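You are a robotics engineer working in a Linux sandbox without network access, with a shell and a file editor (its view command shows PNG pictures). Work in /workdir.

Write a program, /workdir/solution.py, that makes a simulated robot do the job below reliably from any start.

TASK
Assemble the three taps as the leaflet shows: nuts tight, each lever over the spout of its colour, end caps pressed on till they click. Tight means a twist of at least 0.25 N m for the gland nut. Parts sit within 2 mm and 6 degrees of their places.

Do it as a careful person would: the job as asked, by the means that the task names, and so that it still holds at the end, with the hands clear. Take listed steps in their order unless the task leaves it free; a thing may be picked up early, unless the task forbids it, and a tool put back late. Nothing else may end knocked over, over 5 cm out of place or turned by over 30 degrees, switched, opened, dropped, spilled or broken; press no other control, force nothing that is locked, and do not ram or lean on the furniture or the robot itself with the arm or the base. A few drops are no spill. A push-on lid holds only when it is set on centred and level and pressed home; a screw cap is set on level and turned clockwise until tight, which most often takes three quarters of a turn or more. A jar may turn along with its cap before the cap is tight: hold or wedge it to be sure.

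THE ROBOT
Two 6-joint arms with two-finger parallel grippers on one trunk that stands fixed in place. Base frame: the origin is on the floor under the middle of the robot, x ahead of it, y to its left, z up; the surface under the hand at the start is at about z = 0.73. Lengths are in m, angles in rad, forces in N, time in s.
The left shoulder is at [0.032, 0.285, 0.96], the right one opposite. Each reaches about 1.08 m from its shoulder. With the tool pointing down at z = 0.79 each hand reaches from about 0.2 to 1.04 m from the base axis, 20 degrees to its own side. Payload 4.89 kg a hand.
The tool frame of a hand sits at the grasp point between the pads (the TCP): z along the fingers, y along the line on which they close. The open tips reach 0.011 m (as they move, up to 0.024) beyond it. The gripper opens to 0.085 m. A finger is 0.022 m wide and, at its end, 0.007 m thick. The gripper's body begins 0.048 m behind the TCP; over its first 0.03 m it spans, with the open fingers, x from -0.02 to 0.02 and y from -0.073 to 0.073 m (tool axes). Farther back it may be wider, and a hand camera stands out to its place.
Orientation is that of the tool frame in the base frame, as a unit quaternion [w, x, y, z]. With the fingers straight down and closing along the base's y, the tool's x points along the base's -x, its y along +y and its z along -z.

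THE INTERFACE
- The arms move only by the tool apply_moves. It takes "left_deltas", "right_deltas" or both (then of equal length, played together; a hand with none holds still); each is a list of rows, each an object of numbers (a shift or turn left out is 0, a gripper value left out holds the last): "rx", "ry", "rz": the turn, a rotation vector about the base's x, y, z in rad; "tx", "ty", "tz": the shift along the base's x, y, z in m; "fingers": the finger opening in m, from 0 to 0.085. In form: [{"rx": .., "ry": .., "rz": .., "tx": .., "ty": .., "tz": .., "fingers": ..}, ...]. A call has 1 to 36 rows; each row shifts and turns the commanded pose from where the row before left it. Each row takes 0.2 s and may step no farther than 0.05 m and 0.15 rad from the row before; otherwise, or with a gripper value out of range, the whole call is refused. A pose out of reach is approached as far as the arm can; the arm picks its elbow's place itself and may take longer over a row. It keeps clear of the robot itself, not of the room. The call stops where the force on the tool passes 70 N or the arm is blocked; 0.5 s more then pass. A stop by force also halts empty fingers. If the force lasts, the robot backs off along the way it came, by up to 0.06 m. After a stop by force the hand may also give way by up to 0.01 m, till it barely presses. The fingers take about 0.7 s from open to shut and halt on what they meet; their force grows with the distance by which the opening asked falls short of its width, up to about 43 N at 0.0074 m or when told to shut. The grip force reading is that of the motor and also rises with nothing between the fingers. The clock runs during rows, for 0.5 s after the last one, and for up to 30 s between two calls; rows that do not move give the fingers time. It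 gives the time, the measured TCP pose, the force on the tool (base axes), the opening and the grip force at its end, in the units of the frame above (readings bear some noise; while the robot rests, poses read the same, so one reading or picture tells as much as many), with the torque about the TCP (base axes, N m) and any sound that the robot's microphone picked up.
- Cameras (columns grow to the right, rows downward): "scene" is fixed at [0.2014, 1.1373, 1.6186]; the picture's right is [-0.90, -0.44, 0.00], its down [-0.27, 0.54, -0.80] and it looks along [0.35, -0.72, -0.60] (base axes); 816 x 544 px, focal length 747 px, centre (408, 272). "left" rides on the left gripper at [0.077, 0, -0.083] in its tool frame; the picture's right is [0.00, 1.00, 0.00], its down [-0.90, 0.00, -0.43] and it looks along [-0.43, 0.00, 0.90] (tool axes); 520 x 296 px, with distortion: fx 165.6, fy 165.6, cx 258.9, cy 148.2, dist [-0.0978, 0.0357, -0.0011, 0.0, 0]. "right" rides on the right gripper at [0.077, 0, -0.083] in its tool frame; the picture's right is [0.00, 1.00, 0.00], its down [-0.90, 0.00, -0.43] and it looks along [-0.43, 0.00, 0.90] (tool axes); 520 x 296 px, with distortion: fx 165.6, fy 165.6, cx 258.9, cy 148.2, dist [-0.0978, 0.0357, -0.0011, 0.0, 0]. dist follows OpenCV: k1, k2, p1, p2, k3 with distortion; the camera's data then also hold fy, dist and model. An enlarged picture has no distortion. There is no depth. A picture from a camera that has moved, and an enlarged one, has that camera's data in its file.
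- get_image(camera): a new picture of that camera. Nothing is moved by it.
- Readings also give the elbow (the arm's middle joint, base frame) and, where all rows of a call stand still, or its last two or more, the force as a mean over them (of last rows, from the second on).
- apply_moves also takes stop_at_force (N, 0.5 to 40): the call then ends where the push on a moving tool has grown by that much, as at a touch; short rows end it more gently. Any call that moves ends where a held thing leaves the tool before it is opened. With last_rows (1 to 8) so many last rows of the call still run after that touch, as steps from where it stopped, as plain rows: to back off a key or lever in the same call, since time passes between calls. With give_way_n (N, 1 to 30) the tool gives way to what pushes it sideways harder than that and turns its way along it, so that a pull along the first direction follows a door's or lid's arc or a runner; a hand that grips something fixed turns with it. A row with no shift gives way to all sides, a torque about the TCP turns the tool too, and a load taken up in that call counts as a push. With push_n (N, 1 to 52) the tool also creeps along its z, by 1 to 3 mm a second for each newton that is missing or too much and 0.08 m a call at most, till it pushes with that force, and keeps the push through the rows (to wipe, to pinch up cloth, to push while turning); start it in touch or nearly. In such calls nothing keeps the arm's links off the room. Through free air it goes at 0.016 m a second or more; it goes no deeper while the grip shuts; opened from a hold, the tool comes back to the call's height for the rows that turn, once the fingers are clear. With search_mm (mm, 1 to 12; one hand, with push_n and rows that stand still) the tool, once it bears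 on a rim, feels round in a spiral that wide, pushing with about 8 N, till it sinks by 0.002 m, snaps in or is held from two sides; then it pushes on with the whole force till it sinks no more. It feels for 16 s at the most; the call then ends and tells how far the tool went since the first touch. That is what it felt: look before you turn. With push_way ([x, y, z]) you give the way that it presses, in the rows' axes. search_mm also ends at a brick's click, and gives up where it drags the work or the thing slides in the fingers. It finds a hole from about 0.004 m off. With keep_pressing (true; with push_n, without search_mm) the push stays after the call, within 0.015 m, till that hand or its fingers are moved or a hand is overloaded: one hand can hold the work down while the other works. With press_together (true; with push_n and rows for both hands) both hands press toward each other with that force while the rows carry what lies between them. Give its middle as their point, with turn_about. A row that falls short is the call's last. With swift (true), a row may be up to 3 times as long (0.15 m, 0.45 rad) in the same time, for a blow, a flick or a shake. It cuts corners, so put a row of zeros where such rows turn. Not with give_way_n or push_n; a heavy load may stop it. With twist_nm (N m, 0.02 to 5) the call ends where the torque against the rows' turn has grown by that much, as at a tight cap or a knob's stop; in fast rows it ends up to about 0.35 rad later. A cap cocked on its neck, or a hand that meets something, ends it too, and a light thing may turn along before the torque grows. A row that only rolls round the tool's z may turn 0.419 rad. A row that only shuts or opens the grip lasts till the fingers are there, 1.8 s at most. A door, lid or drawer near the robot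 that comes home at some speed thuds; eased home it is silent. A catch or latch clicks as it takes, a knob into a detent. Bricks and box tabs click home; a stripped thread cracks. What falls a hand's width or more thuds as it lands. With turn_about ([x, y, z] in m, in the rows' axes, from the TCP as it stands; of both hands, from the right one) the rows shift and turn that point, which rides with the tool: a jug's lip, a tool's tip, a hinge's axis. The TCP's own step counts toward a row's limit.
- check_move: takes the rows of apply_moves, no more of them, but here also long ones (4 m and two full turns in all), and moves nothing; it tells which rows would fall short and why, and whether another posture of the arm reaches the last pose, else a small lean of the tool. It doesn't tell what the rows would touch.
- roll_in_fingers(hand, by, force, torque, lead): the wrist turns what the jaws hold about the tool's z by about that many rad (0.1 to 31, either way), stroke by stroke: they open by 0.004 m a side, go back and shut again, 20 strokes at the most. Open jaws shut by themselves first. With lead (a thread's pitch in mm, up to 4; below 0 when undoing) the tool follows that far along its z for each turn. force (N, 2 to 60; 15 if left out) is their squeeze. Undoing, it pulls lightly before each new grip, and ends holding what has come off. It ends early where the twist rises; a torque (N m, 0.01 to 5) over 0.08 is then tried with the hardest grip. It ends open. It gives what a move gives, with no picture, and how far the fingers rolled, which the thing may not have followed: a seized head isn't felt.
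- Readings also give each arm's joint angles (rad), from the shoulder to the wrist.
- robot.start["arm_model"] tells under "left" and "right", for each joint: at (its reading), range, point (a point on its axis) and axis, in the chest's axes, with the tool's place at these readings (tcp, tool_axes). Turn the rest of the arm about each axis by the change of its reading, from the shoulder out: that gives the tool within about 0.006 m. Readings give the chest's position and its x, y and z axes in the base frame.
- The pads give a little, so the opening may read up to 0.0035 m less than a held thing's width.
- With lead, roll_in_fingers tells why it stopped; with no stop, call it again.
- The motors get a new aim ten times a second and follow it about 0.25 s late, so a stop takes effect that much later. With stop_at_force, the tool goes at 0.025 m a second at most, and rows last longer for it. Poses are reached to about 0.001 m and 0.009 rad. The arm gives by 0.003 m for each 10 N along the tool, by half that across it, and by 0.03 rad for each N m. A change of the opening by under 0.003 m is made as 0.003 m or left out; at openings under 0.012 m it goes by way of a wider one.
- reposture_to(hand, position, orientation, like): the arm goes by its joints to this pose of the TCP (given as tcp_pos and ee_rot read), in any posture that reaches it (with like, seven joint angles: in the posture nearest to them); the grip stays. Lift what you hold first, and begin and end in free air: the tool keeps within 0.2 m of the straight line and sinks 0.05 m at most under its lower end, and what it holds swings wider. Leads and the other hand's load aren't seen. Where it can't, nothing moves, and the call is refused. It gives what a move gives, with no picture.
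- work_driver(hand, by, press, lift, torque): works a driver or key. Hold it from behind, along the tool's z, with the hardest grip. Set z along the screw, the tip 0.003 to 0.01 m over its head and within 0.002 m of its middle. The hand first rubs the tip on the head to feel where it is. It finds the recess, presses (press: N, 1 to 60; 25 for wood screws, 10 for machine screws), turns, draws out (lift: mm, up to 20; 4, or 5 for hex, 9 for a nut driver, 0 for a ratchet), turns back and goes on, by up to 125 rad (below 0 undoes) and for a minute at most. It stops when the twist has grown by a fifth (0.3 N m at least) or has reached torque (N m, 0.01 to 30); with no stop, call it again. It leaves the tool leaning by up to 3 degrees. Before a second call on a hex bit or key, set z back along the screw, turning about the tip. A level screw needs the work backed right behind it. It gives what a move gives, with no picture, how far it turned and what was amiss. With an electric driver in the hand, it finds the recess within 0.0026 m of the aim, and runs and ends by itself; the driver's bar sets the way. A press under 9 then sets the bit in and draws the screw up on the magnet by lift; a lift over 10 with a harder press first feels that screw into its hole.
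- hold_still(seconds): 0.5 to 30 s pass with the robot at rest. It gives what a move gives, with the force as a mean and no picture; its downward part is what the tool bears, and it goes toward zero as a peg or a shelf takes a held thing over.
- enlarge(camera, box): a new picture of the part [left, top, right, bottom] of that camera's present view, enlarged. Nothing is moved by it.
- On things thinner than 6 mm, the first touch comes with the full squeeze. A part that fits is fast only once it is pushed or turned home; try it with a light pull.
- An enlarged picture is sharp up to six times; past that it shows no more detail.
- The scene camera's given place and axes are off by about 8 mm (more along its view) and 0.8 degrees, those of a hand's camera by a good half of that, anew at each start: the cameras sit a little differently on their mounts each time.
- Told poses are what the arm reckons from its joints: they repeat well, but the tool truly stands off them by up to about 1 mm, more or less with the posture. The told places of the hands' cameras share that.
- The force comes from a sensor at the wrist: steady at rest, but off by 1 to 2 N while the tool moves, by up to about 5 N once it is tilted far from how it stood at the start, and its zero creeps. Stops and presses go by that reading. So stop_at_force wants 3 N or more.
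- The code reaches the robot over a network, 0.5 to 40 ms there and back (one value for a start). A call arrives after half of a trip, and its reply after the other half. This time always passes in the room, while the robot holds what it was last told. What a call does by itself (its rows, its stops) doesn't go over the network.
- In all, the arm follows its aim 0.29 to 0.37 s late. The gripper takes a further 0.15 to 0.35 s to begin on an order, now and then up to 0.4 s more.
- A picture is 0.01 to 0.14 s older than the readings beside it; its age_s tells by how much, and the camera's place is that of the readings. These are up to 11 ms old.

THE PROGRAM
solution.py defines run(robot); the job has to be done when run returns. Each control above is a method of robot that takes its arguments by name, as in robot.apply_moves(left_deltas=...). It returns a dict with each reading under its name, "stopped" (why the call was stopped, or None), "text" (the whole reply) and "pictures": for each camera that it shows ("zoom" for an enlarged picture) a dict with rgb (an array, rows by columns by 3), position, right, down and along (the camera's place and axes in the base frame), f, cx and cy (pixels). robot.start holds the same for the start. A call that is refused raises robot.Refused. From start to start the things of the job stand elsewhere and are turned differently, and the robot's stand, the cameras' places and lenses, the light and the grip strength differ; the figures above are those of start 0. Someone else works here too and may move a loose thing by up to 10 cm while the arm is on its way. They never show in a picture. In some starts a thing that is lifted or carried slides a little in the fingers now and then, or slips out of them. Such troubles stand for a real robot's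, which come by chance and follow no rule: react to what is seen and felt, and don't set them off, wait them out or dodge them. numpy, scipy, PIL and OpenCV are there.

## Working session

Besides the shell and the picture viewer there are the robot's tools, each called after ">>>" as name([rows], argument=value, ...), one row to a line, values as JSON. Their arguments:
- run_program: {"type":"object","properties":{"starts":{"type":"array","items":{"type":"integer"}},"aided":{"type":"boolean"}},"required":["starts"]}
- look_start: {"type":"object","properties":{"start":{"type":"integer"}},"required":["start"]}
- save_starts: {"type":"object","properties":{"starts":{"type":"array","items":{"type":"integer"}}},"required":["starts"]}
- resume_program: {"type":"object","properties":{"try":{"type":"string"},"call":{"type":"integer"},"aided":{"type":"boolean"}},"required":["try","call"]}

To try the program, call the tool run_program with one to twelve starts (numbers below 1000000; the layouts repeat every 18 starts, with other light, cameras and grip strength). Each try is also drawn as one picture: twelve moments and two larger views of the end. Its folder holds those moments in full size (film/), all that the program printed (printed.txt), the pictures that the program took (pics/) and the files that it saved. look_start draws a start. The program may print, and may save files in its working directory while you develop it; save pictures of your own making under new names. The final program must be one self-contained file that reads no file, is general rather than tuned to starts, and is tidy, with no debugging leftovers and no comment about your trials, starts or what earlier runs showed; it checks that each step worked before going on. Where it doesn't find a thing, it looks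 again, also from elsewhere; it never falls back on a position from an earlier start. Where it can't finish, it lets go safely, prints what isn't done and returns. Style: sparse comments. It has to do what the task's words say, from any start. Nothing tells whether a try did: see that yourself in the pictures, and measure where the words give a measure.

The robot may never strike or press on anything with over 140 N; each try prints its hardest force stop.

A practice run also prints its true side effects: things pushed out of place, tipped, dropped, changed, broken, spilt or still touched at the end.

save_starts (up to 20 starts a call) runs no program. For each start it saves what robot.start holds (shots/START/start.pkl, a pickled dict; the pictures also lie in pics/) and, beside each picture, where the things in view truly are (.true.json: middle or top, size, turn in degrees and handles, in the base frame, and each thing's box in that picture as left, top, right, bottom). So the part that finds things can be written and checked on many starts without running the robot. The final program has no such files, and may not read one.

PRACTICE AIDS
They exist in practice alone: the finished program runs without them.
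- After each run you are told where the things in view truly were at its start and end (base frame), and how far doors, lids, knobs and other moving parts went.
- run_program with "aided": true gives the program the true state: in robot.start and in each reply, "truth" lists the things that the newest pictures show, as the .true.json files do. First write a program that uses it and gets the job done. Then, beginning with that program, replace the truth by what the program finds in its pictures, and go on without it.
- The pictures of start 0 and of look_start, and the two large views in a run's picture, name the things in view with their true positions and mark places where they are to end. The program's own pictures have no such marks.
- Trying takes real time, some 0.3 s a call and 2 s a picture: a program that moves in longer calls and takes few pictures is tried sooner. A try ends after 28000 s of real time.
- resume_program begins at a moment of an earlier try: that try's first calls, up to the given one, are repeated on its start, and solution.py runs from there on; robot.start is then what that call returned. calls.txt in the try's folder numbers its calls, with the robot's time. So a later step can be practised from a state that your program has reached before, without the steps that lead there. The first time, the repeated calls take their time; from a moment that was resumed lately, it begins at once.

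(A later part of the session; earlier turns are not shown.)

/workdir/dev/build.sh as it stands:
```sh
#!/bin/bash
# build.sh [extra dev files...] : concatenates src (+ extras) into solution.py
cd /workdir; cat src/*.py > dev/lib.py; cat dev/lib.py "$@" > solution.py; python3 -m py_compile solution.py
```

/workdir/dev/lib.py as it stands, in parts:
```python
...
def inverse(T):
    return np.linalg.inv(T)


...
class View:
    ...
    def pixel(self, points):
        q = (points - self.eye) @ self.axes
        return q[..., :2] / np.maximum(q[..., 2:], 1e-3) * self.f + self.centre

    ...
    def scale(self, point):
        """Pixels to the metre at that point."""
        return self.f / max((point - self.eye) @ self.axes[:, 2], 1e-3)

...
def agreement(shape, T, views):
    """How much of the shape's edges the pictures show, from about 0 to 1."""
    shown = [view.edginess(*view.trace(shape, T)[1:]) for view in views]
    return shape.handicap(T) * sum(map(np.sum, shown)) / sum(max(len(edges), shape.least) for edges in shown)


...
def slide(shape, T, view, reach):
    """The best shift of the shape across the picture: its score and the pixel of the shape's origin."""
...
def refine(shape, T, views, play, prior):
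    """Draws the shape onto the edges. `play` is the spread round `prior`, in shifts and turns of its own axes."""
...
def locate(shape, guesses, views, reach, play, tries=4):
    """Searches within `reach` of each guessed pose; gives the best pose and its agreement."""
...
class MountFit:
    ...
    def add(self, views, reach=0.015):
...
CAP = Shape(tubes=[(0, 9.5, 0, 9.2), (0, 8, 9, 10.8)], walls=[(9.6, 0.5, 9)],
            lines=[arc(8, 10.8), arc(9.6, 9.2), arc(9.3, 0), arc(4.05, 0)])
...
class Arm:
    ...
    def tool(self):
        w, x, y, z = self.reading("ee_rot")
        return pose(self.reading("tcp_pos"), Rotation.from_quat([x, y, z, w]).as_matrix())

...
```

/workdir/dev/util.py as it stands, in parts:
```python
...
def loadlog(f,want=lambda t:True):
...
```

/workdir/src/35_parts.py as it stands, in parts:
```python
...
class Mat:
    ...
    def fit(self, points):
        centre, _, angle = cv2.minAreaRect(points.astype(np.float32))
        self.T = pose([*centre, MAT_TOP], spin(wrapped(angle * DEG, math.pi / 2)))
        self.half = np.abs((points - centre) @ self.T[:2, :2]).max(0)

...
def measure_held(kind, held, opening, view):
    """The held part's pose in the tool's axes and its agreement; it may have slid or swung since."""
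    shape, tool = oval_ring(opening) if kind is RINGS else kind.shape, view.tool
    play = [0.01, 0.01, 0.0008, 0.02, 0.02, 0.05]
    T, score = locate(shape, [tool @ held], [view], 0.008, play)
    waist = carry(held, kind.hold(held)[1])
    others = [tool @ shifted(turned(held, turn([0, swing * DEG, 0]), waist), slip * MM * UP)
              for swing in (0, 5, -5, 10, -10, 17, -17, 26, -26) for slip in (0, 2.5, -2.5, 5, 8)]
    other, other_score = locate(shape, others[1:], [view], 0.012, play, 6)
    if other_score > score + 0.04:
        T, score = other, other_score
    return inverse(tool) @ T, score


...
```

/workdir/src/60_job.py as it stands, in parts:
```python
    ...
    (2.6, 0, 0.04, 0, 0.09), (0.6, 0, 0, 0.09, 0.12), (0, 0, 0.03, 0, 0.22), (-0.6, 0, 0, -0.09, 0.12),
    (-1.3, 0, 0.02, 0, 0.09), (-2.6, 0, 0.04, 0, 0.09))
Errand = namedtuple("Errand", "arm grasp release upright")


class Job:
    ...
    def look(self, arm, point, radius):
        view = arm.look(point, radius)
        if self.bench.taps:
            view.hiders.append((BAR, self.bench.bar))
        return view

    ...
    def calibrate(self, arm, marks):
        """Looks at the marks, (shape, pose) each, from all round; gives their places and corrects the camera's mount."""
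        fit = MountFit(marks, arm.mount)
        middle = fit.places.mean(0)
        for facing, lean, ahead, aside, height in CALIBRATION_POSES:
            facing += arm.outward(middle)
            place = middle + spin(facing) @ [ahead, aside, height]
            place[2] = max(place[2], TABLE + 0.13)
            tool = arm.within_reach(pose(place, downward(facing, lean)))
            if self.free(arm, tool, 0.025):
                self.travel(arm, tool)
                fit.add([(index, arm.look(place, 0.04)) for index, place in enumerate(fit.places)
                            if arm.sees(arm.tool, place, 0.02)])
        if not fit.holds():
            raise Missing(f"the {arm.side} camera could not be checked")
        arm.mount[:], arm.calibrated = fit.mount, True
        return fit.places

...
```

```bash
cd /workdir; cat src/40_arm.py src/50_bench.py
```

```text
# ---------------------------------------------------------------- one arm with its camera

class Arm:
    def __init__(self, robot, readings, side, mat):
        self.robot, self.readings, self.side = robot, readings, side
        model = robot.start["arm_model"][side]
        chest = pose(readings["chest position"], np.array(readings["chest axes"]).T)
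        self.used = [i for i, axis in enumerate(model["axis"]) if any(axis)]
        self.zero = np.array(model["at"])[self.used]
        self.limits = np.array(model["range"])[self.used] + [0.08, -0.08]
        self.limits[2, 0] += 0.15
        self.hinges = carry(chest, model["point"])[self.used]
        self.hinge_axes = np.array(model["axis"])[self.used] @ chest[:3, :3].T
        self.zero_tool = chest @ pose(model["tcp"], Rotation.from_matrix(np.array(model["tool_axes"]).T).as_matrix())
        self.base = self.hinges[0]
        # Furniture may stand beside the bench, so the wrist keeps to a lane a little wider than the mat.
        ends = mat.T[1, 3] + (mat.half[1] + 0.235) * np.array(SIGNS)
        self.lane = np.sort(np.r_[ends, self.forward(self.joints)[2][1]])[[0, 2]]
        self.rest = pose([self.base[0] + 0.26, self.base[1] * 1.35, TABLE + 0.34], downward(0))
        inward = (shifted(self.rest, [0, -share * self.base[1], 0]) for share in np.arange(0, 1.3, 0.05))
        self.gate = next(filter(self.reaches, inward), self.tool)
        self.parked = False
        self.lens = robot.start["pictures"][side]
        self.camera = inverse(self.tool) @ camera_pose(self.lens)
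        self.mount = np.zeros(6)
        self.sounds = []
        self.load = None
        self.calibrated = False

    def reading(self, name):
        return np.array(self.readings[f"{self.side}_{name}"])

    @property
    def tool(self):
        w, x, y, z = self.reading("ee_rot")
        return pose(self.reading("tcp_pos"), Rotation.from_quat([x, y, z, w]).as_matrix())

    @property
    def opening(self):
        return float(self.reading("opening"))

    @property
    def joints(self):
        return self.reading("joint angles")[self.used]

    def forward(self, joints):
        """The tool's pose at these joint angles, its Jacobian and the wrist's place."""
        T, hinges, axes = np.eye(4), [], []
        for hinge, axis, angle in zip(self.hinges, self.hinge_axes, joints - self.zero):
            hinges.append(carry(T, hinge))
            axes.append(T[:3, :3] @ axis)
            T = T @ turned(np.eye(4), turn(axis * angle), hinge)
        T = T @ self.zero_tool
        return T, np.c_[np.cross(axes, T[:3, 3] - np.array(hinges)), axes].T, hinges[3]

    def solve(self, goal):
        """The joint angles for this pose, or None where it is out of easy reach."""
        joints = self.zero.copy()
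        joints[0] += self.hinge_axes[0, 2] * (heading(goal[:3, 3] - self.base)
                                              - heading(self.zero_tool[:3, 3] - self.base))
        joints[5] += turn_vector(inverse(self.forward(joints)[0]) @ goal)[2] * self.roll_sign
        for _ in range(25):
            T, jacobian, wrist = self.forward(joints)
            error = np.r_[goal[:3, 3] - T[:3, 3], turn_vector(goal[:3, :3] @ T[:3, :3].T)]
            if np.abs(error).max() < 1e-4:
                joints[5] = wrapped(joints[5])
                inside = ((joints > self.limits[:, 0]) & (joints < self.limits[:, 1])).all()
                return joints if inside and 0.4 < joints[4] < 2.75 and self.lane[0] <= wrist[1] <= self.lane[1] else None
            step = np.linalg.solve(jacobian.T @ jacobian + 1e-5 * np.eye(6), jacobian.T @ error)
            joints += step / max(1, np.abs(step).max() / 0.5)
            joints[2] = max(joints[2], 0.1)
        return None

    @property
    def roll_sign(self):
        return np.sign(self.hinge_axes[5] @ self.zero_tool[:3, 2])

    def reaches(self, *goals):
        return all(self.solve(goal) is not None for goal in goals)

    def within_reach(self, T):
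        """The pose, drawn toward the arm's base until the arm gets there."""
        inward = along(heading(self.base - T[:3, 3]))
        nearer = (shifted(T, back * inward) for back in np.r_[0:0.04:0.004, 0.04:0.4:0.015])
        return next((T for T in nearer if self.reaches(T)), T)

    def outward(self, point):
        return heading(point - self.base)

    def askew(self, tool):
        """How far the hand is turned from facing away from the arm's base."""
        return abs(wrapped(facing_of(tool) - self.outward(tool[:3, 3])))

    def call(self, control, **arguments):
        reply = getattr(self.robot, control)(**arguments)
        self.readings.update(reply)
        self.sounds += re.findall(r"^heard: (.*)", reply["text"], re.MULTILINE)
        return reply

    def rows(self, rows, **options):
        """Plays the rows; tells why they were stopped, if they were."""
        for first in range(0, len(rows), 36):
            stopped = self.call("apply_moves", **{f"{self.side}_deltas": rows[first:first + 36]}, **options)["stopped"]
            if stopped:
                return stopped
        return None

    def course(self, goals, stride):
        """For each goal, the poses on a straight line to it, turning the way that the wrist allows."""
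        legs, T, joints = [], self.tool, self.joints
        for goal in goals:
            ahead = self.solve(goal)
            way = goal[:3, 3] - T[:3, 3]
            relative = T[:3, :3].T @ goal[:3, :3]
            swing = aligning(UP, relative[:, 2])
            roll = turn_vector(swing.T @ relative)[2]
            if ahead is not None:
                by_joint = (ahead[5] - joints[5]) * self.roll_sign
                roll += 2 * math.pi * round((by_joint - roll) / (2 * math.pi))
                joints = ahead
            swing = turn_vector(swing)
            count = math.ceil(max(np.linalg.norm(way) / stride, math.hypot(roll, *swing) / 0.14, 1))
            legs.append([pose(T[:3, 3] + way * share, T[:3, :3] @ turn(swing * share) @ spin(roll * share))
                         for share in np.arange(count + 1) / count])
            T = goal
        return legs

    def go(self, *goals, stride=0.04, fingers=None, **options):
        """Moves through the goals, with a short halt at each."""
        legs = [[row(b[:3, 3] - a[:3, 3], turn_vector(b @ inverse(a))) for a, b in itertools.pairwise(leg)] + [row()]
                for leg in self.course(goals, stride)]
        if fingers is not None:
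            legs[len(legs) // 2][0]["fingers"] = fingers
        return self.rows(sum(legs, []) + [row()] * (stride > 0.01), **options)

    def touch(self, way, force=5.0):
        """Feels its way that far; tells whether something stopped it."""
        return bool(self.go(shifted(self.tool, way), stride=0.003, stop_at_force=force))

    def push(self, force, **options):
        self.rows([row()] * 5, push_n=force, push_way=[0, 0, -1], **options)

    def settle(self, goal, point):
        """Goes to the goal and trims what is left of the error at `point`, given in the tool's axes."""
        self.go(goal)
        for _ in range(3):
            error = carry(goal, point) - carry(self.tool, point)
            if np.linalg.norm(error[:2]) < 0.35 * MM:
                break
            self.rows([row(error + 2 * MM * UP), row(-2 * MM * UP)])

    def grip(self, opening):
        self.rows([{"fingers": float(np.clip(opening, 0, 0.085))}])
        return self.opening

    def holds(self):
        return bool(self.load) and self.grips() and -0.005 < self.opening - self.load.width < 0.003

    def grips(self):
        return self.opening > 0.003 and self.reading("gripper_force") > 2

    def box(self, tool, points):
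        """The part of the camera's picture that holds these points, were the tool there."""
        x, y, z = carry(inverse(tool @ self.camera @ pose(self.mount[:3], turn(self.mount[3:]))), points).T
        x, y = x / np.maximum(z, 1e-3), y / np.maximum(z, 1e-3)
        k1, k2 = self.lens["dist"][:2]
        squared = np.minimum(x * x + y * y, 3)
        bend = self.lens["f"] * (1 + k1 * squared + k2 * squared ** 2)
        u, v = self.lens["cx"] + bend * x, self.lens["cy"] + bend * y
        return np.array([u.min(), v.min(), u.max(), v.max()])

    def sees(self, tool, point, radius):
        """Whether the point and its surroundings lie in the clear part of the picture, were the tool there."""
        camera = tool @ self.camera
        ray = point - camera[:3, 3]
        box = self.box(tool, point + radius * np.r_[camera[:3, :2].T, -camera[:3, :2].T])
        height, width = self.lens["rgb"].shape[:2]
        framed = box[0] > 0.15 * width and box[1] > 0 and box[2] < 0.85 * width and box[3] < 0.68 * height
        return framed and between(ray, -UP) < 55 * DEG

    def look(self, point, radius):
        """An enlarged picture of what lies within `radius` of the point."""
        camera = self.tool @ self.camera
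        box = self.box(self.tool, point + radius * np.r_[camera[:3, :2].T, -camera[:3, :2].T])
        size = np.array(self.lens["rgb"].shape[1::-1])
        half = np.minimum(size / 2, size * max((box[2:] - box[:2]) / size / 2))
        middle = np.clip((box[:2] + box[2:]) / 2, half, size - half)
        box = np.rint(np.r_[middle - half, middle + half]).astype(int).tolist()
        view = View(self.robot.enlarge(camera=self.side, box=box)["pictures"]["zoom"], self.mount, self.camera)
        view.hiders += self.hiders(view.tool)
        return view

    def hiders(self, tool):
        held = [(self.load.kind.shape, tool @ self.load.T)] if self.load else []
        return [(fingers(self.opening), tool)] + held

    def bulk(self, opening):
        """Boxes round the hand and what it holds."""
        if not self.load:
            return hand(opening)
        points = carry(self.load.T, self.load.kind.shape.points)
        return np.r_[hand(opening), [np.c_[points.min(0), points.max(0)]]]

    def eye(self, tool):
        return (tool @ self.camera)[:3, 3]


def tip_reach(opening):
    """How far the fingertips reach beyond the TCP."""
    return np.interp(opening / MM, [0, 18, 30, 44, 60, 85], [24, 24.2, 23.5, 21.6, 18.6, 11]) * MM


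def fingers(opening):
    inner, tip = opening / MM / 2 + 0.5, tip_reach(opening) / MM
    return Shape(blocks=[(-12, 12, *sorted((side * inner, side * (inner + 14))), tip - 70, tip + 0.5) for side in SIGNS])


def hand(opening):
    """Boxes, in the tool's axes, that hold the fingers, the gripper, its camera and the wrist."""
    half = opening / MM / 2
    tiers = [(11, half + 8, 24), (12, half + 15, 6), (14, half + 24, -12), (20, 73, -35), (48, 48, -75), (68, 68, -170)]
    boxes = [(-x, x, -y, y, -320, z) for x, y, z in tiers] + [(0, 100, -25, 25, -135, -62)]
    return np.reshape(boxes, (-1, 3, 2)) * MM


def row(shift=(0, 0, 0), rotation=(0, 0, 0)):
    return dict(zip(("tx", "ty", "tz", "rx", "ry", "rz"), map(float, (*shift, *rotation))))



# ---------------------------------------------------------------- what is known of the bench

def sheet(xs, ys, z):
    return np.array([(x, y, z) for x in xs for y in ys])


BAR_TOPS = np.vstack([sheet(*(np.linspace(*span, 2 + int(np.ptp(span) / 0.01)) for span in block[:2]), block[2, 1])
                      for block in BAR.blocks])
BAND = sheet((-0.003, 0, 0.003), (-0.031, -0.034, -0.037), -0.040)
LEAFLET_WIDTH, LEAFLET_GAP, LEAFLET_SLOPE = 0.44, 0.026, 63 * DEG


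class Room:
    """The free space among the things on the bench."""

    def __init__(self, bench, but=None):
        self.mat = bench.mat
        clouds = [bench.leaflet()] + [carry(p.T, p.kind.shape.points[::3]) for p in bench.parts if p is not but]
        if bench.taps:
            clouds.append(carry(bench.bar, BAR_TOPS))
            clouds += [carry(tap, STACKS[stage].points[::3]) for tap, stage in zip(bench.taps, bench.stages)]
        self.cloud = np.vstack(clouds)

    def around(self, tool, boxes):
        """The least distance from the boxes to any thing."""
        points = carry(inverse(tool), self.cloud)
        points = points[np.abs(points[:, :2]).max(1) < 0.16, None]
        gaps = np.maximum(np.maximum(boxes[..., 0] - points, points - boxes[..., 1]), 0)
        return math.sqrt((gaps ** 2).sum(2).min(initial=0.06 ** 2))

    def under(self, tool, boxes):
        """The least height of the boxes over the mat or the table."""
        corners = carry(tool, [corner for box in boxes for corner in itertools.product(*box)])
        return (corners[:, 2] - self.mat.floor(corners)).min()

    def clearance(self, tool, boxes):
        return min(self.around(tool, boxes), self.under(tool, boxes))


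class Bench:
    def __init__(self, mat):
        self.mat, self.parts, self.fallen, self.doubted = mat, [], set(), []
        self.leaflet_span = (-0.7, 0.7)
        self.taps, self.stages, self.colours = [], [0, 0, 0], []

    @property
    def bar(self):
        return self.mat.bar

    def set_taps(self, places):
        axes = spin(heading(places[2] - places[0]))
        self.taps = [pose(place, axes) for place in places]
        self.mat.bar = pose(np.mean(places, 0), axes)

    def leaflet(self):
        rise = np.array([math.cos(LEAFLET_SLOPE), 0, math.sin(LEAFLET_SLOPE)])
        foot = sheet([self.mat.half[0] + LEAFLET_GAP], np.arange(*self.leaflet_span, 0.015), TABLE - MAT_TOP)
        return carry(self.mat.T, np.vstack([foot + length * rise for length in np.arange(0, 0.33, 0.015)]))

    def survey_floor(self, views):
        """Measures the mat, and where the leaflet's foot runs behind it."""
        plans = [Plan(view) for view in views]
        self.mat.fit(np.vstack([plan.green() for plan in plans]))
        bins = np.arange(-0.8, 0.8, 0.01)
        edge = np.zeros(len(bins) + 1)
        for plan in plans:
            local = self.mat.local(plan.grid)
            strip = np.abs(local[..., 0] - self.mat.half[0] - 0.055) < 0.038
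            strength = cv2.blur(plan.field(TABLE)[..., 0], (1, 9))
            np.maximum.at(edge, np.digitize(local[strip][:, 1], bins), strength[strip])
        width = round(LEAFLET_WIDTH / 0.01)
        first = bins[np.convolve(edge[1:], np.ones(width), "valid").argmax()]
        self.leaflet_span = (first - 0.01, first + LEAFLET_WIDTH + 0.02)

    def hides(self, point, eye):
        return not unhidden(point[None], eye, [(BAR, self.bar)])[0]

    def vacant(self, grid, floor, height, eye):
        """Where on the grid a loose part could lie on this floor, with its top in sight."""
        x, y = np.moveaxis(self.mat.local(grid), -1, 0)
        behind = (x > self.mat.half[0] + LEAFLET_GAP + 0.01) & (y > self.leaflet_span[0]) & (y < self.leaflet_span[1])
        free = ~behind & (np.abs(self.mat.floor(grid) - floor) < 0.007)
        for tap in self.taps:
            free &= np.linalg.norm(grid - tap[:2, 3], axis=2) > 0.025
        tops = np.c_[grid[free], np.full(free.sum(), floor + height)]
        free[free] = unhidden(tops, eye, [(BAR, self.bar)])
        return free

    def note_parts(self, views):
        """Replaces the parts in the views' field by those that the views show now."""
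        found = [cross_checked(part, views) if part.kind not in (CARTRIDGES, CAPS) and abs(part.T[2, 2]) < 0.5 else part
                 for view in views for part in spot(view, self)]
        for part in found:
            part.score -= 0.15 * sum(other.kind is part.kind and other.overlaps(part) for other in self.doubted)
            if part.kind is CARTRIDGES and part.tilt < 45 * DEG and part.score > 0.8:
                part.score += 0.15  # seen aslant, a standing one also passes for a lying one
        candidates = [part for part in found if part.score > 0.55] + [part for part in self.parts if not part.shown_by(views)]
        self.parts = []
        for part in sorted(candidates, key=lambda part: -part.score):
            if not any(part.overlaps(other) for other in self.parts):
                self.parts.append(part)

    def needed(self, kind):
        return sum(stage <= KINDS.index(kind) for stage in self.stages)

    def loose(self, kind, colour=None):
        """The parts of this kind, as many as are still needed, that were seen best."""
        parts = [part for part in self.parts if part.kind is kind and colour in (None, part.colour)]
        return sorted(parts, key=lambda part: -part.score)[:1 if colour else self.needed(kind)]

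    def find_bar(self, views):
        """Looks for three taps in a row; the coloured bands tell on which side the spouts are."""
        sightings = {stage: [] for stage in self.stages}
        for stage, seen in sightings.items():
            stack = STACKS[stage]
            patterns = [stencil(stack, pose(axes=axes)) for axes in headings(np.eye(3), 24 if stage > 4 else 8)]
            for view in views:
                for peak in Plan(view).peaks(patterns, RIM_TOP, 4):
                    T, score = locate(stack, [peak], [view], 4 * MM, [0.01, 0.01, 0.001, 0.001, 0.001, 0.1])
                    if score > 0.3:
                        seen.append((T[:3, 3], score))
        rows = []
        for (a, a_score), (c, c_score) in itertools.product(*(sightings[stage] for stage in self.stages[::2])):
            if abs(apart(a, c) - 2 * PITCH) < 0.015 and (not self.taps or (c - a) @ self.bar[:3, 0] > 0):
                rows += [(a_score + b_score + c_score, np.array([a, b, c]))
                         for b, b_score in sightings[self.stages[1]] if apart(b, (a + c) / 2) < 0.012]
        if not rows:
            return False
        best, places = max(rows, key=lambda row: row[0])
        if not self.colours:
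            rows = [(self.bands(places, views), score, places) for score, places in rows if score > best - 0.3]
            bands, _, places = max(rows, key=lambda row: np.ptp(row[0]) + row[1])
            if np.diff(np.sort(bands)).min() < 0.08:
                return False
            self.colours = [("blue", "white", "orange")[rank] for rank in bands.argsort().argsort()]
        self.set_taps(places)
        return True

    def bands(self, places, views):
        """How warm in colour the band on each spout is."""
        axes, values = spin(heading(places[2] - places[0])), []
        for place in places:
            tap = pose(place, axes)
            points, seen = carry(tap, BAND), []
            for view in views:
                if (view.shows(view.pixel(points)) & unhidden(points, view.eye, [(HOUSING, tap)])).all():
                    seen.append(np.median(warmth(colours([view], points))))
            values.append(np.median(seen or [0]))
        return np.array(values)


# ---------------------------------------------------------------- grasps and places

Grasp = namedtuple("Grasp", "tool opening pitch cost")


class Load(namedtuple("Load", "kind T")):
    @property
    def width(self):
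        return self.kind.hold(self.T)[0]


def pad_cover(kind, T, tool):
    """How long a stretch of the part's waist lies between the pads."""
    held = inverse(tool) @ T
    width, waist = kind.hold(held)
    x, _, z = carry(held, waist * [1, 1, 0] + np.arange(*kind.waist, 0.25 * MM)[:, None] * UP).T
    return 0.25 * MM * np.sum((np.abs(x) < 0.0105) & (z < tip_reach(width)))


def grasp_pose(part, axes, pitch, offset, mat):
    """The tool as deep over the part's waist as the floor and the part's shoulder allow."""
    kind = part.kind
    width, waist = kind.hold(axes.T @ part.T[:3, :3])
    half = np.ptp(kind.waist) / 2
    cos, sin = abs(math.cos(pitch)), abs(math.sin(pitch))
    depth = (half - 1.7 * MM) * cos + 0.008 * sin
    if kind is CARTRIDGES:
        depth = min(depth, (half - 0.011 * sin) / max(cos, 0.1))
    tips = pose(carry(part.T, waist) + axes @ [offset, 0, depth], axes)
    if pitch or part.tilt < 3 * DEG:
        ys = np.array([0, 0.007, 0.014]) + width / 2
        corners = carry(tips, sheet(np.linspace(-0.011, 0.011, 9), np.r_[ys, -ys], 0))
        lack = (mat.floor(corners) + 1.3 * MM - corners[:, 2]).max()
        tips = tips @ pose(max(lack, 0) / axes[2, 2] * UP)
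    return tips @ pose(-tip_reach(width) * UP)


def grasps(arm, part, bench, square=False):
    """Ways for the arm to take the part, the best first; `square` ones come along the part's axis."""
    kind, axis = part.kind, part.T[:3, 2]
    if kind is LEVERS:
        closings = [side * way for way in part.T[:3, :2 - square].T for side in SIGNS]
    elif abs(axis[2]) > math.cos(3 * DEG):
        closings = [np.cross(axis, along(angle)) for angle in np.radians(np.arange(0, 360, 15))]
    else:
        closings = [side * turn(axis * swivel * DEG) @ np.cross(axis, UP) for side in SIGNS for swivel in (0, 18, -18)]
    pitches = [0] if square else np.radians(np.arange(-180, 180, 9))
    room, options = Room(bench, part), []
    for closing, pitch in itertools.product(closings, pitches):
        axes = frame(closing, -axis) @ turn([0, pitch, 0])
        if between(axes[:, 2], -UP) > 56 * DEG:
            continue
        for offset in (0, -0.005, 0.005, -0.0075, 0.0075) if pitch or bench.mat.beyond(part.middle) > -0.015 else (0,):
            tool = grasp_pose(part, axes, pitch, offset, bench.mat)
            cover = pad_cover(kind, part.T, tool)
            if cover > 3.2 * MM:
                corners = carry(inverse(part.T) @ tool, sheet((-0.011, 0.011), (0,), tip_reach(kind.width)))
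                overhang = max(0, -corners[:, 2].min()) * (abs(pitch) < 60 * DEG)
                cost = abs(pitch) + 0.1 * arm.askew(tool) + 3 * abs(axes[2, 1]) + 20 * abs(offset) + 50 * overhang
                options.append((cost + 150 * max(0, 5.5 * MM - cover), tool, pitch))
    ranked = []
    for cost, tool, pitch in options:
        width, _ = kind.hold(inverse(tool) @ part.T)
        for play in (0.013, 0.007):
            boxes = hand(width + play)
            gap = room.around(tool, boxes)
            if gap > 0.001 and room.under(tool, boxes[3:]) > 0.008:
                cost += 50 * max(0, 0.008 - gap) + 50 * (0.013 - play) + 0.5 * bench.hides(part.middle, arm.eye(tool))
                ranked.append(Grasp(tool, width + play, pitch, cost + 0.2 * (width > kind.width)))
                break
    for grasp in sorted(ranked, key=lambda grasp: grasp.cost):
        if arm.reaches(grasp.tool, above(grasp, part)):
            yield grasp


def above(grasp, part):
    """The pose on the way in at which the fingertips are still clear of the part."""
    nearest = carry(inverse(grasp.tool) @ part.T, part.kind.shape.points)[:, 2].min()
    return grasp.tool @ pose((nearest - 0.024 - 0.022) * UP)


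def entry(kind):
    """The height over the rim from which the part's foot is lowered by feel."""
    return 0.005 if kind is CARTRIDGES else 0.050


def home(kind):
    """The height over the rim under which the part's foot has arrived, but for screwing or pressing."""
    return kind.seat + {NUTS: 0.008, CAPS: 0.004}.get(kind, 0.0028)


def fittings(arm, load, tap):
    """Poses of the tool that hold the part at the entry to the tap, the handiest first."""
    count = {LEVERS: 1, CARTRIDGES: 2}.get(load.kind, 12)
    tools = [tap @ pose(entry(load.kind) * UP, axes) @ inverse(load.T) for axes in headings(np.eye(3), count)]
    return filter(arm.reaches, sorted(tools, key=arm.askew))


def free_spots(bench, worker, kind, near, but=None):
    """Places on the mat with room round them that the worker gets at with ease, the best first."""
    mat, cloud = bench.mat, Room(bench, but).cloud
    spots = carry(mat.T, sheet(*(np.arange(0.05 - half, half - 0.045, 0.02) for half in mat.half), 0))
    room = KDTree(cloud[:, :2]).query(spots[:, :2])[0] - kind.size
    distance = np.linalg.norm((spots - worker.base)[:, :2], axis=1)
    cost = np.linalg.norm((spots - near)[:, :2], axis=1) + 6 * np.maximum(0.08 - room, 0) + np.maximum(distance - 0.72, 0)
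    usable = (room > 0.025) & (distance > 0.42) & (distance < 0.84)
    return spots[usable][cost[usable].argsort()]


def placings(arm, load, spot, bench, worker, upright):
    """Poses of the tool that set the part down there: upright, or on its side with its top toward the worker."""
    kind, room = load.kind, Room(bench)
    outward = worker.outward(spot)
    if upright:
        turns = [frame(along(arm.outward(spot) + angle * DEG), UP)
                 for angle in (90, -90, 60, 120, -60, -120, 30, 150, -30, -150, 0, 180)]
    else:
        turns = [frame(side * along(outward + angle + math.pi / 2), -along(outward + angle))
                 for angle in (0, 0.5, -0.5) for side in SIGNS]
    tools = []
    for relief in (0, 0.3, 0.55) if upright and kind is not CARTRIDGES else (0,):  # a flat part falls level by itself
        some = []
        for axes in turns:
            axes = axes @ frame(load.T[1, :3], UP).T
            axes = turn(relief * turn_vector(aligning(axes @ load.T[2, :3], -UP))) @ axes
            T = pose(spot - axes @ kind.middle * [1, 1, 0] - (kind.shape.points @ axes[2]).min() * UP, axes)
            some.append(T @ inverse(load.T))
        tools += sorted(some, key=arm.askew)
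    boxes = hand(load.width + 0.013)
    for tool in tools:
        tool = shifted(tool, max(0, -room.under(tool, hand(load.width)[:1])) * UP)
        fits = room.around(tool, boxes) > 0.01 and room.under(tool, boxes[3:]) > 0.008
        if fits and between(tool[:3, 2], -UP) < 60 * DEG and arm.reaches(tool, shifted(tool, 0.03 * UP)):
            yield tool
```

```bash
cd /workdir; cat dev/trace.py dev/brief.py dev/show.py dev/mkresume.py; grep -n -B12 -A8 'not in the hand' runs/022_start146/trace.txt | cut -c1-220
```

```text
# ---- dev tracing
import pickle, time, traceback
np.set_printoptions(precision=1, suppress=True, linewidth=200, legacy='1.25')
LOG = []; JOB = []; T0 = time.time()
def dbg(*a):
    with open('trace.txt', 'a') as f: print('%6.0f' % (JOB[0].arms[0].readings['clock'] if JOB else 0), *a, file=f)
def keep(tag, shape, T, views):
    with open('log.pkl', 'ab') as f:
        pickle.dump((tag, shape.__dict__, T, [{**v.__dict__, 'smooth': None, 'fields': {}, 'rgb': v.rgb.astype(np.uint8), 'hiders': [(h.__dict__, p) for h, p in v.hiders]} for v in views]), f)
def pp(p): return '%s %s tilt%.0f yaw%.0f s%.2f w%.2f sh%.2f' % (p.kind.name, p.middle * 1000, p.tilt / DEG, heading(p.T[:3, 0]) / DEG, p.score, p.warmth, p.shade)
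def wrap(owner, name, after=None, before=None):
    f = owner[name] if isinstance(owner, dict) else getattr(owner, name)
    def g(*a, **k):
        if before: before(*a, **k)
        r = f(*a, **k)
        if after: after(r, *a, **k)
        return r
    if isinstance(owner, dict): owner[name] = g
    else: setattr(owner, name, g)
G = globals(); LAST = {}
wrap(G, 'locate', lambda r, shape, guesses, views, *a: LAST.update(r=r, shape=shape, guess=guesses[0], views=views))
def last(tag):
    keep(tag, LAST['shape'], LAST['r'][0], LAST['views']); o = inverse(LAST['guess']) @ LAST['r'][0]
    return 'off %s rot %s score %.2f' % (o[:3, 3] * 1000, turn_vector(o) / DEG, LAST['r'][1])
wrap(Job, '__init__', lambda r, s, robot: JOB.append(s))
wrap(Job, 'calibrate', lambda r, s, arm, marks: dbg('calibrated', arm.side, arm.mount * 1000, r.ravel() * 1000))
def _notes(r, s, views):
    dbg('parts:', len(s.parts), 'mat', s.mat.T[:2, 3] * 1000, s.mat.half * 2000, 'leaflet', np.array(s.leaflet_span) * 1000)
    for p in sorted(s.parts, key=lambda p: KINDS.index(p.kind)): dbg('    ', pp(p))
wrap(Bench, 'note_parts', _notes)
wrap(Bench, 'find_bar', lambda r, s, views: dbg('find_bar', r, s.taps and (s.bar[:3, 3] * 1000, round(heading(s.bar[:3, 0]) / DEG, 1), s.colours, s.bands(np.array([T[:3, 3] for T in s.taps]), views) * 100)))
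def _measure(r, part, views, bench):
    T = r.T if r else LAST['r'][0]; keep('measure ' + part.kind.name + ('' if r else ' FAIL'), part.kind.shape, T, views)
    dbg('  measured', pp(r or Part(part.kind, T, views)), [round(float(agreement(part.kind.shape, T, [v])), 2) for v in views], 'moved %.1f' % (apart(T[:3, 3], part.T[:3, 3]) * 1000), '' if r else 'FAIL')
wrap(G, 'measure', _measure)
def _held(r, kind, held, opening, view):
    keep('held ' + kind.name, oval_ring(opening) if kind is RINGS else kind.shape, view.tool @ r[0], [view])
    dbg('  held', r[0][:3, 3] * 1000, 'd', (r[0] - held)[:3, 3] * 1000, 'tilt %.1f' % (between(r[0][:3, 2], -UP) / DEG), 'score %.2f' % r[1])
wrap(G, 'measure_held', _held)
wrap(Job, 'mount', before=lambda s, i, p: dbg('MOUNT', KINDS[s.bench.stages[i]].name, i, 'perched' if p else '', 'real %.0f cpu %.0f' % (time.time() - T0, time.process_time())))
wrap(Job, 'pick', before=lambda s, arm, part, g, *a: dbg('  pick', arm.side, 'facing %.0f pitch %.0f open %.0f cost %.2f' % (facing_of(g.tool) / DEG, g.pitch / DEG, g.opening * 1000, g.cost)))
wrap(Job, 'set_down', lambda r, s, arm, tool, *a: dbg('  set down', arm.side, pp(s.bench.parts[-1])))
wrap(Job, 'sight_tap', lambda r, s, i, tool: dbg('  tap', r, last('tap')))
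def _on_tap(r, s, i, views):
    for v in views: v.hiders.append((STACKS[s.bench.stages[i]], s.bench.taps[i]))
    k = KINDS[s.bench.stages[i]]; T = r.T if r else LAST['r'][0]; keep('seated ' + k.name + ('' if r else ' FAIL'), k.shape, T, views)
    o = inverse(s.bench.taps[i] @ pose(k.seat * UP)) @ T
    dbg('  seated' if r else '  seated FAIL', len(views), 'off', o[:3, 3] * 1000, 'rot', turn_vector(o) / DEG, 's%.2f' % Part(k, T, views).score, 'through %.2f' % LAST.pop('through', -9))
wrap(G, 'showing_through', lambda r, *a: LAST.update(through=r))
wrap(Job, 'on_tap', _on_tap)
wrap(Job, 'recover', before=lambda s, t, *a: dbg('TROUBLE', repr(t), '' if isinstance(t, Trouble) else ''.join(traceback.format_exception(t))))
wrap(Job, 'slide_bar', lambda r, s, shift: dbg('slid bar', shift * 1000, s.bench.bar[:3, 3] * 1000))
wrap(Job, 'unload', lambda r, s, arm: dbg('  unloaded', r * 1000))
wrap(Job, 'search', before=lambda s, p, a: dbg('SEARCH', p * 1000, a))
wrap(Job, 'finish', before=lambda s: dbg('FINISH', s.bench.stages, 'real %.0f cpu %.0f' % (time.time() - T0, time.process_time())))
_survey = Job.survey
def survey_(s, a):
    dbg('SURVEY', a)
    try: _survey(s, a)
    except Exception as e: dbg('SURVEY FAILED', ''.join(traceback.format_exception(e))); raise
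Job.survey = survey_
def _call(r, arm, control, **k):
    opts = {a: b for a, b in k.items() if not a.endswith('deltas') and a != 'hand'}
    rows = k.get(arm.side + '_deltas', [])
    extra = [l for l in r['text'].split('\n') if l and not l.startswith(('left_', 'right_', 'chest', 'clock', 'left joints', 'right joints'))]
    if opts or extra or (len(rows) == 1 and list(rows[0]) == ['fingers']):
        s = JOB[0]; foot = ''
        if arm.load and s.bench.taps:
            p = (arm.tool @ arm.load.T)[:3, 3]; t = min(s.bench.taps, key=lambda T: apart(T[:3, 3], p))
            foot = 'foot %s' % ((p - t[:3, 3]) * 1000) if apart(t[:3, 3], p) < 0.02 else 'z %.1f' % (p[2] * 1000)
        else: foot = 'tcp %s' % (arm.tool[:3, 3] * 1000)
        opts.pop('push_way', None)
        dbg('   ', opts or (rows[0] if len(rows) == 1 else 'move'), foot, 'F', arm.reading('wrist_force'), 'o %.1f g %.0f' % (arm.opening * 1000, arm.reading('gripper_force')), [e.replace('the force on the tool changed by as much as was asked; the commanded pose now lies on the row\'s line, as far along as the tool got', 'touch')[:150] for e in extra] or '')
wrap(Arm, 'call', _call)
import sys,re,glob
# brief.py RUN [pattern]: the notable lines of each start
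pat=sys.argv[2] if len(sys.argv)>2 else r'TROUBLE|FAIL|SEARCH|SURVEY [1-9]|unloaded|FINISH|slid bar|set down|perched|Traceback|Error|left the|thud|crack'
for d in sorted(glob.glob(f'/workdir/runs/{sys.argv[1]}*/trace.txt')):
    print('==',d.split('/')[-2]); cur=''
    for l in open(d):
        if 'MOUNT' in l: cur=' '.join(l.split('real')[0].split()[2:])
        if re.search(pat,l): print(' '.join(l.split())[:190],'<'+cur+'>')
import sys,re; sys.path.insert(0,'/workdir/dev')
from util import *
run,pat=sys.argv[1:3]; a=int(sys.argv[3]) if len(sys.argv)>3 else 0; n=int(sys.argv[4]) if len(sys.argv)>4 else 12
L=loadlog(glob.glob(f'/workdir/runs/{run}*/log.pkl')[0],lambda t:re.search(pat,t))
ims=[]
for k,(t,s,T,vs) in enumerate(L):
    for v in vs: ims.append((k,t,s,T,v))
print(len(L),len(ims))
ims=[label(overlay(v,[(s,T)],1,330),f'{k} {t}') for k,t,s,T,v in (ims[a:a+n] if a+n else ims[a:])]
msheet(ims,4)
"""mkresume.py RUN 'stages' [x y ...]: builds solution.py that goes on from a resumed moment (dev only)"""
import sys,re,subprocess
run,stages=sys.argv[1:3]; pts=[float(x) for x in sys.argv[3:]]
tr=open(f'/workdir/runs/{run}/trace.txt').read()
num=lambda s:[float(x)*1e-3 for x in s.split()]
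m={}
for side,a,b in re.findall(r'calibrated (\w+) \[(.*?)\] \[(.*?)\]',tr): m[side]=(num(a),num(b))
mat=re.findall(r'mat \[(.*?)\] \[(.*?)\] leaflet \[(.*?)\]',tr)[-1]
col=re.findall(r"find_bar True .*?(\['.*?'\])",tr)[0]
open('/tmp/resume.py','w').write(f'''

def run(robot):
    mat = Mat(np.array([[0, 0], [1, 1], [0, 1.]])); mat.T = pose([*{num(mat[0])}, MAT_TOP]); mat.half = np.array({num(mat[1])}) / 2
    G['rough_mat'] = lambda p: mat
    robot.start['pictures']['scene'] = None
    for cam in ('left', 'right'): robot.start['pictures'][cam] = robot.get_image(camera=cam)['pictures'][cam]
    job = Job(robot); b = job.bench
    b.leaflet_span = {num(mat[2])}; b.colours = {col}; b.stages = {stages}
    b.set_taps(np.reshape({m['left'][1]}, (3, 3)))
    for arm, mount in zip(job.arms, ({m['left'][0]}, {m['right'][0]})):
        arm.mount[:] = mount; arm.calibrated = True; arm.parked = arm.tool[0, 3] < 0.45
    pts = np.reshape({pts}, (-1, 2))
    def survey(attempt):
        del job.survey
        for p in pts: job.search(np.r_[p, MAT_TOP], 0)
        if not len(pts): job.survey(0)
    job.survey = survey
    try: job.assemble()
    finally: job.finish()
''')
subprocess.run(['/workdir/dev/build.sh','dev/trace.py','/tmp/resume.py'])
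271-  1118     {'fingers': 0.0324} foot [ 1.4 -0.7 36.7] F [-0.8  0.  -0.3] o 32.5 g 0 
272-  1120     {'fingers': 0.0325} tcp [628.3 205.7 908.1] F [-0.5  0.3 -0.6] o 32.5 g 0 
273-  1121   seated 1 off [ 0.1 -0.5  0.3] rot [ 0.7 -0.3  0. ] s0.83 through -0.03
274-  1121 MOUNT end cap 1  real 1036 cpu 137
275-  1126   measured end cap [545.6  45.4 743.2] tilt0 yaw-0 s0.81 w-0.15 sh0.77 [0.85, 0.63] moved 0.1 
276-  1126   pick left facing -45 pitch 0 open 32 cost 0.01
277-  1130     {'stop_at_force': 5} tcp [545.6  45.7 763.4] F [-0.6  0.5 -0.2] o 32.5 g 0 
278-  1132     {'fingers': 0.0} tcp [545.5  45.7 763.6] F [-1.   0.3  0.2] o 18.9 g 39 
279-  1133     {'stop_at_force': 12} z 749.7 F [-0.7  0.1 -1. ] o 18.9 g 39 
280-  1135   held [-1.7  0.6 25.8] d [-1.2  0.6  0.1] tilt 0.6 score 0.53
281-  1140   tap True off [ 0.1 -0.4 -0. ] rot [ 0.  -0.  -1.7] score 0.68
282-  1140   held [-10.6   1.5  25.8] d [-9.   0.9 -0. ] tilt 0.7 score 0.26
283:  1140 TROUBLE Trouble('the end cap is not in the hand as it was') 
284-  1142     {'seconds': 1} foot [-0.8 -0.6 90.2] F [-0.7 -0.2 -0.7] o 18.9 g 39 
285-  1153     {'stop_at_force': 4} z 737.3 F [-0.7  0.2  0. ] o 18.9 g 39 ['stopped in row 18 (left hand): touch']
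286-  1154     {'fingers': 0.0324} z 737.3 F [-0.8  0.6 -0.4] o 32.5 g 0 
287-  1156   unloaded [550.4  50.9 763.1]
288-  1161   seated FAIL 2 off [ 3.5  2.8 -0.5] rot [-0.9  1.1 -0. ] s0.23 through -9.00
289-  1161 SEARCH [550.4  50.9 763.1] 0
290-  1170 parts: 4 mat [656.5 340.1] [350.1 917.9] leaflet [-180.  290.]
291-  1170      cartridge [775.2 800.8 774.2] tilt0 yaw4 s0.63 w0.39 sh0.34
```

```bash
cd /workdir; python3 dev/show.py 022_start146 'held end' 0 12; grep -h -A0 'held' runs/022_start146/trace.txt | tail -9
```

```text
8 8
  1140   held [-10.6   1.5  25.8] d [-9.   0.9 -0. ] tilt 0.7 score 0.26
--
  1190   held [-1.6  0.5 25.9] d [-1.4  0.5 -0.3] tilt 0.2 score 0.60
--
  1195   held [-1.2  0.5 25.4] d [ 0.4  0.  -0.5] tilt 0.2 score 0.66
--
  1230   held [-1.1  0.4 25.5] d [-1.7  0.4  0. ] tilt 0.9 score 0.63
--
  1237   held [-0.8  0.5 25.1] d [ 0.3  0.  -0.4] tilt 1.1 score 0.67
```

View /tmp/m.png

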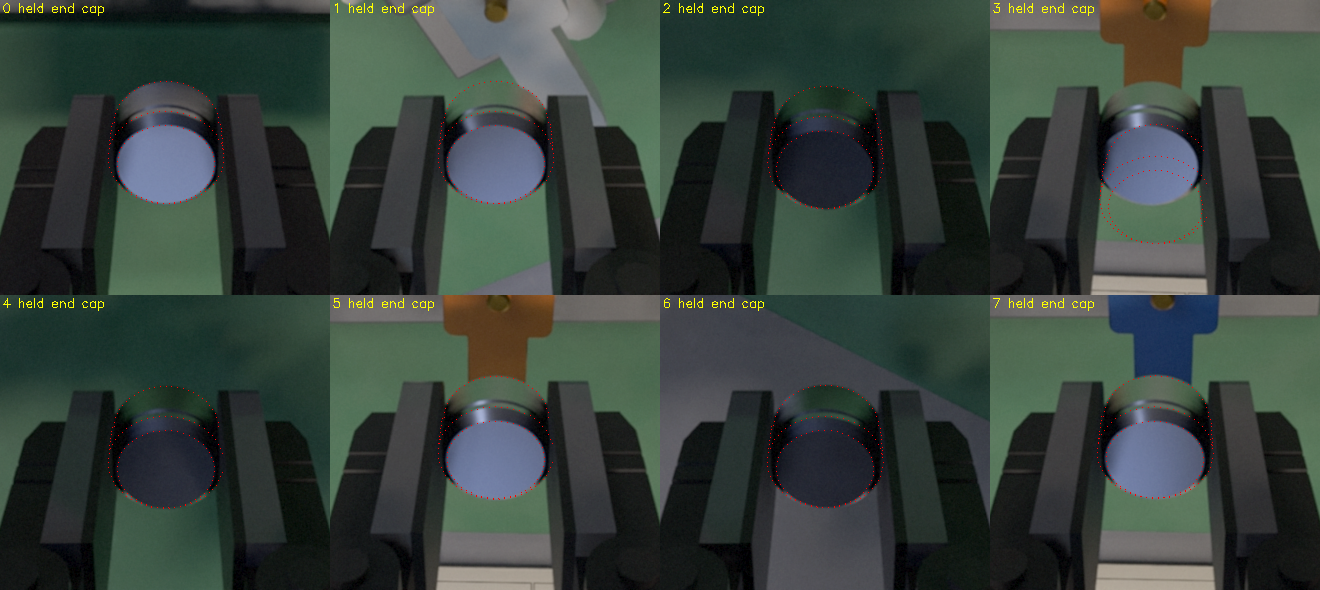

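```bash
cd /workdir; cat dev/util.py; cat > /tmp/t1.py <<'E'
import sys; sys.path.insert(0,'/workdir/dev')
from util import *
L=loadlog('/workdir/runs/022_start146/log.pkl',lambda t:'held end' in t)
t,s,T,vs=L[3]; v=vs[0]
prev=inverse(L[2][3][0].tool)@L[2][2]
g=v.tool@prev
play=[0.01,0.01,0.0008,0.02,0.02,0.05]
print(agreement(CAP,g,[v]), slide(CAP,g,v,0.008), v.pixel(g[:3,3]))
R=refine(CAP,g,[v],play,g); print(agreement(CAP,R,[v]), (inverse(v.tool)@R)[:3,3]*1000)
R,sc=locate(CAP,[g],[v],0.008,play); print(sc,(inverse(v.tool)@R)[:3,3]*1000)
R,sc=locate(CAP,[g],[v],0.002,play); print(sc,(inverse(v.tool)@R)[:3,3]*1000)
print(v.scale(g[:3,3]), v.size)
E
python3 /tmp/t1.py
```

```text
import sys,pickle,json,glob,time; sys.path.insert(0,'/workdir/dev')
from lib import *
from PIL import Image
np.set_printoptions(precision=2,suppress=True,linewidth=160,legacy='1.25')
def revive(d):
    v=View.__new__(View); v.__dict__=dict(d); v.rgb=v.rgb.astype(np.float32); v.smooth=cv2.GaussianBlur(v.rgb,(0,0),0.8); v.fields={}; return v
def loadview(f,mount=np.zeros(6)):
    d=json.load(open(f[:-4]+'.json')); d['rgb']=np.array(Image.open(f).convert('RGB')); return View(d,mount)
def gam(im,g=0.7): return (255*(np.clip(im,0,255)/255.)**g).astype(np.uint8)
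def overlay(v,items,scale=1,crop=None):
    im=gam(cv2.resize(v.rgb,None,fx=scale,fy=scale,interpolation=cv2.INTER_CUBIC))
    for sh,T in items:
        for u in (v.trace(sh,T)[1]+.5)*scale-.5:
            x,y=int(round(u[0])),int(round(u[1])); im[y:y+1+(scale>1.2),x:x+1+(scale>1.2)]=(255,0,0)
    if crop:
        c=int(np.clip(v.pixel(items[0][1][:3,3])[0]*scale,crop*scale/2,im.shape[1]-crop*scale/2)); im=im[:,c-int(crop*scale/2):c+int(crop*scale/2)]
    return im
def msheet(ims,cols,out='/tmp/m.png'):
    h=max(i.shape[0] for i in ims); w=max(i.shape[1] for i in ims)
    W=np.zeros((h*((len(ims)+cols-1)//cols),w*cols,3),np.uint8)
    for k,i in enumerate(ims): W[k//cols*h:k//cols*h+i.shape[0],k%cols*w:k%cols*w+i.shape[1]]=i
    Image.fromarray(W).save(out)
def tilts(T,amounts=(12,24)):
    return [T]+[pose(T[:3,3],turn(a*DEG*along(k*math.pi/4))@T[:3,:3]) for a in amounts for k in range(8)]
def mkshape(d):
    s=Shape.__new__(Shape); s.__dict__=d; return s
def loadlog_old(f):
    out=[]
    for t,s,T,vs in pickle.load(open(f,'rb')):
        vs=[revive(v) for v in vs]
        for v in vs: v.hiders=[(mkshape(h),p) for h,p in v.hiders]
        out.append((t,mkshape(s),T,vs))
    return out
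def label(im,t):
    im=np.ascontiguousarray(im); cv2.putText(im,t,(2,12),0,.42,(255,255,0)); return im
def loadlog(f,want=lambda t:True):
    out=[]
    with open(f,'rb') as h:
        while True:
            try: t,s,T,vs=pickle.load(h)
            except EOFError: break
            if not want(t): continue
            vs=[revive(v) for v in vs]
            for v in vs: v.hiders=[(mkshape(h_),p) for h_,p in v.hiders]
            out.append((t,mkshape(s),T,vs))
    return out
0.57843554 (0.41469753, array([263.48, 170.71])) [260.48 125.71]
0.5899183 [-1.55  0.63 25.61]
0.262214 [-10.64   1.53  25.83]
0.5899183 [-1.55  0.63 25.61]
5619.40639755504 [520 295]
```

```bash
cd /workdir; python3 - <<'E'
import re
p='src/35_parts.py'; s=open(p).read()
s=s.replace("""    T, score = locate(shape, [tool @ held], [view], 0.008, play)
""","""    T, score = max((locate(shape, [tool @ held], [view], reach, play) for reach in (0.002, 0.008)), key=lambda fit: fit[1])
""")
open(p,'w').write(s)
p='src/60_job.py'; s=open(p).read()
s=s.replace("""(-2.6, 0, 0.04, 0, 0.09))
Errand""","""(-2.6, 0, 0.04, 0, 0.09))

Errand""")
s=s.replace("""                fit.add([(index, arm.look(place, 0.04)) for index, place in enumerate(fit.places)
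                            if arm.sees""","""                fit.add([(index, arm.look(place, 0.04)) for index, place in enumerate(fit.places)
                         if arm.sees""")
open(p,'w').write(s)
E
dev/build.sh dev/trace.py
```

```text
(no output)
```

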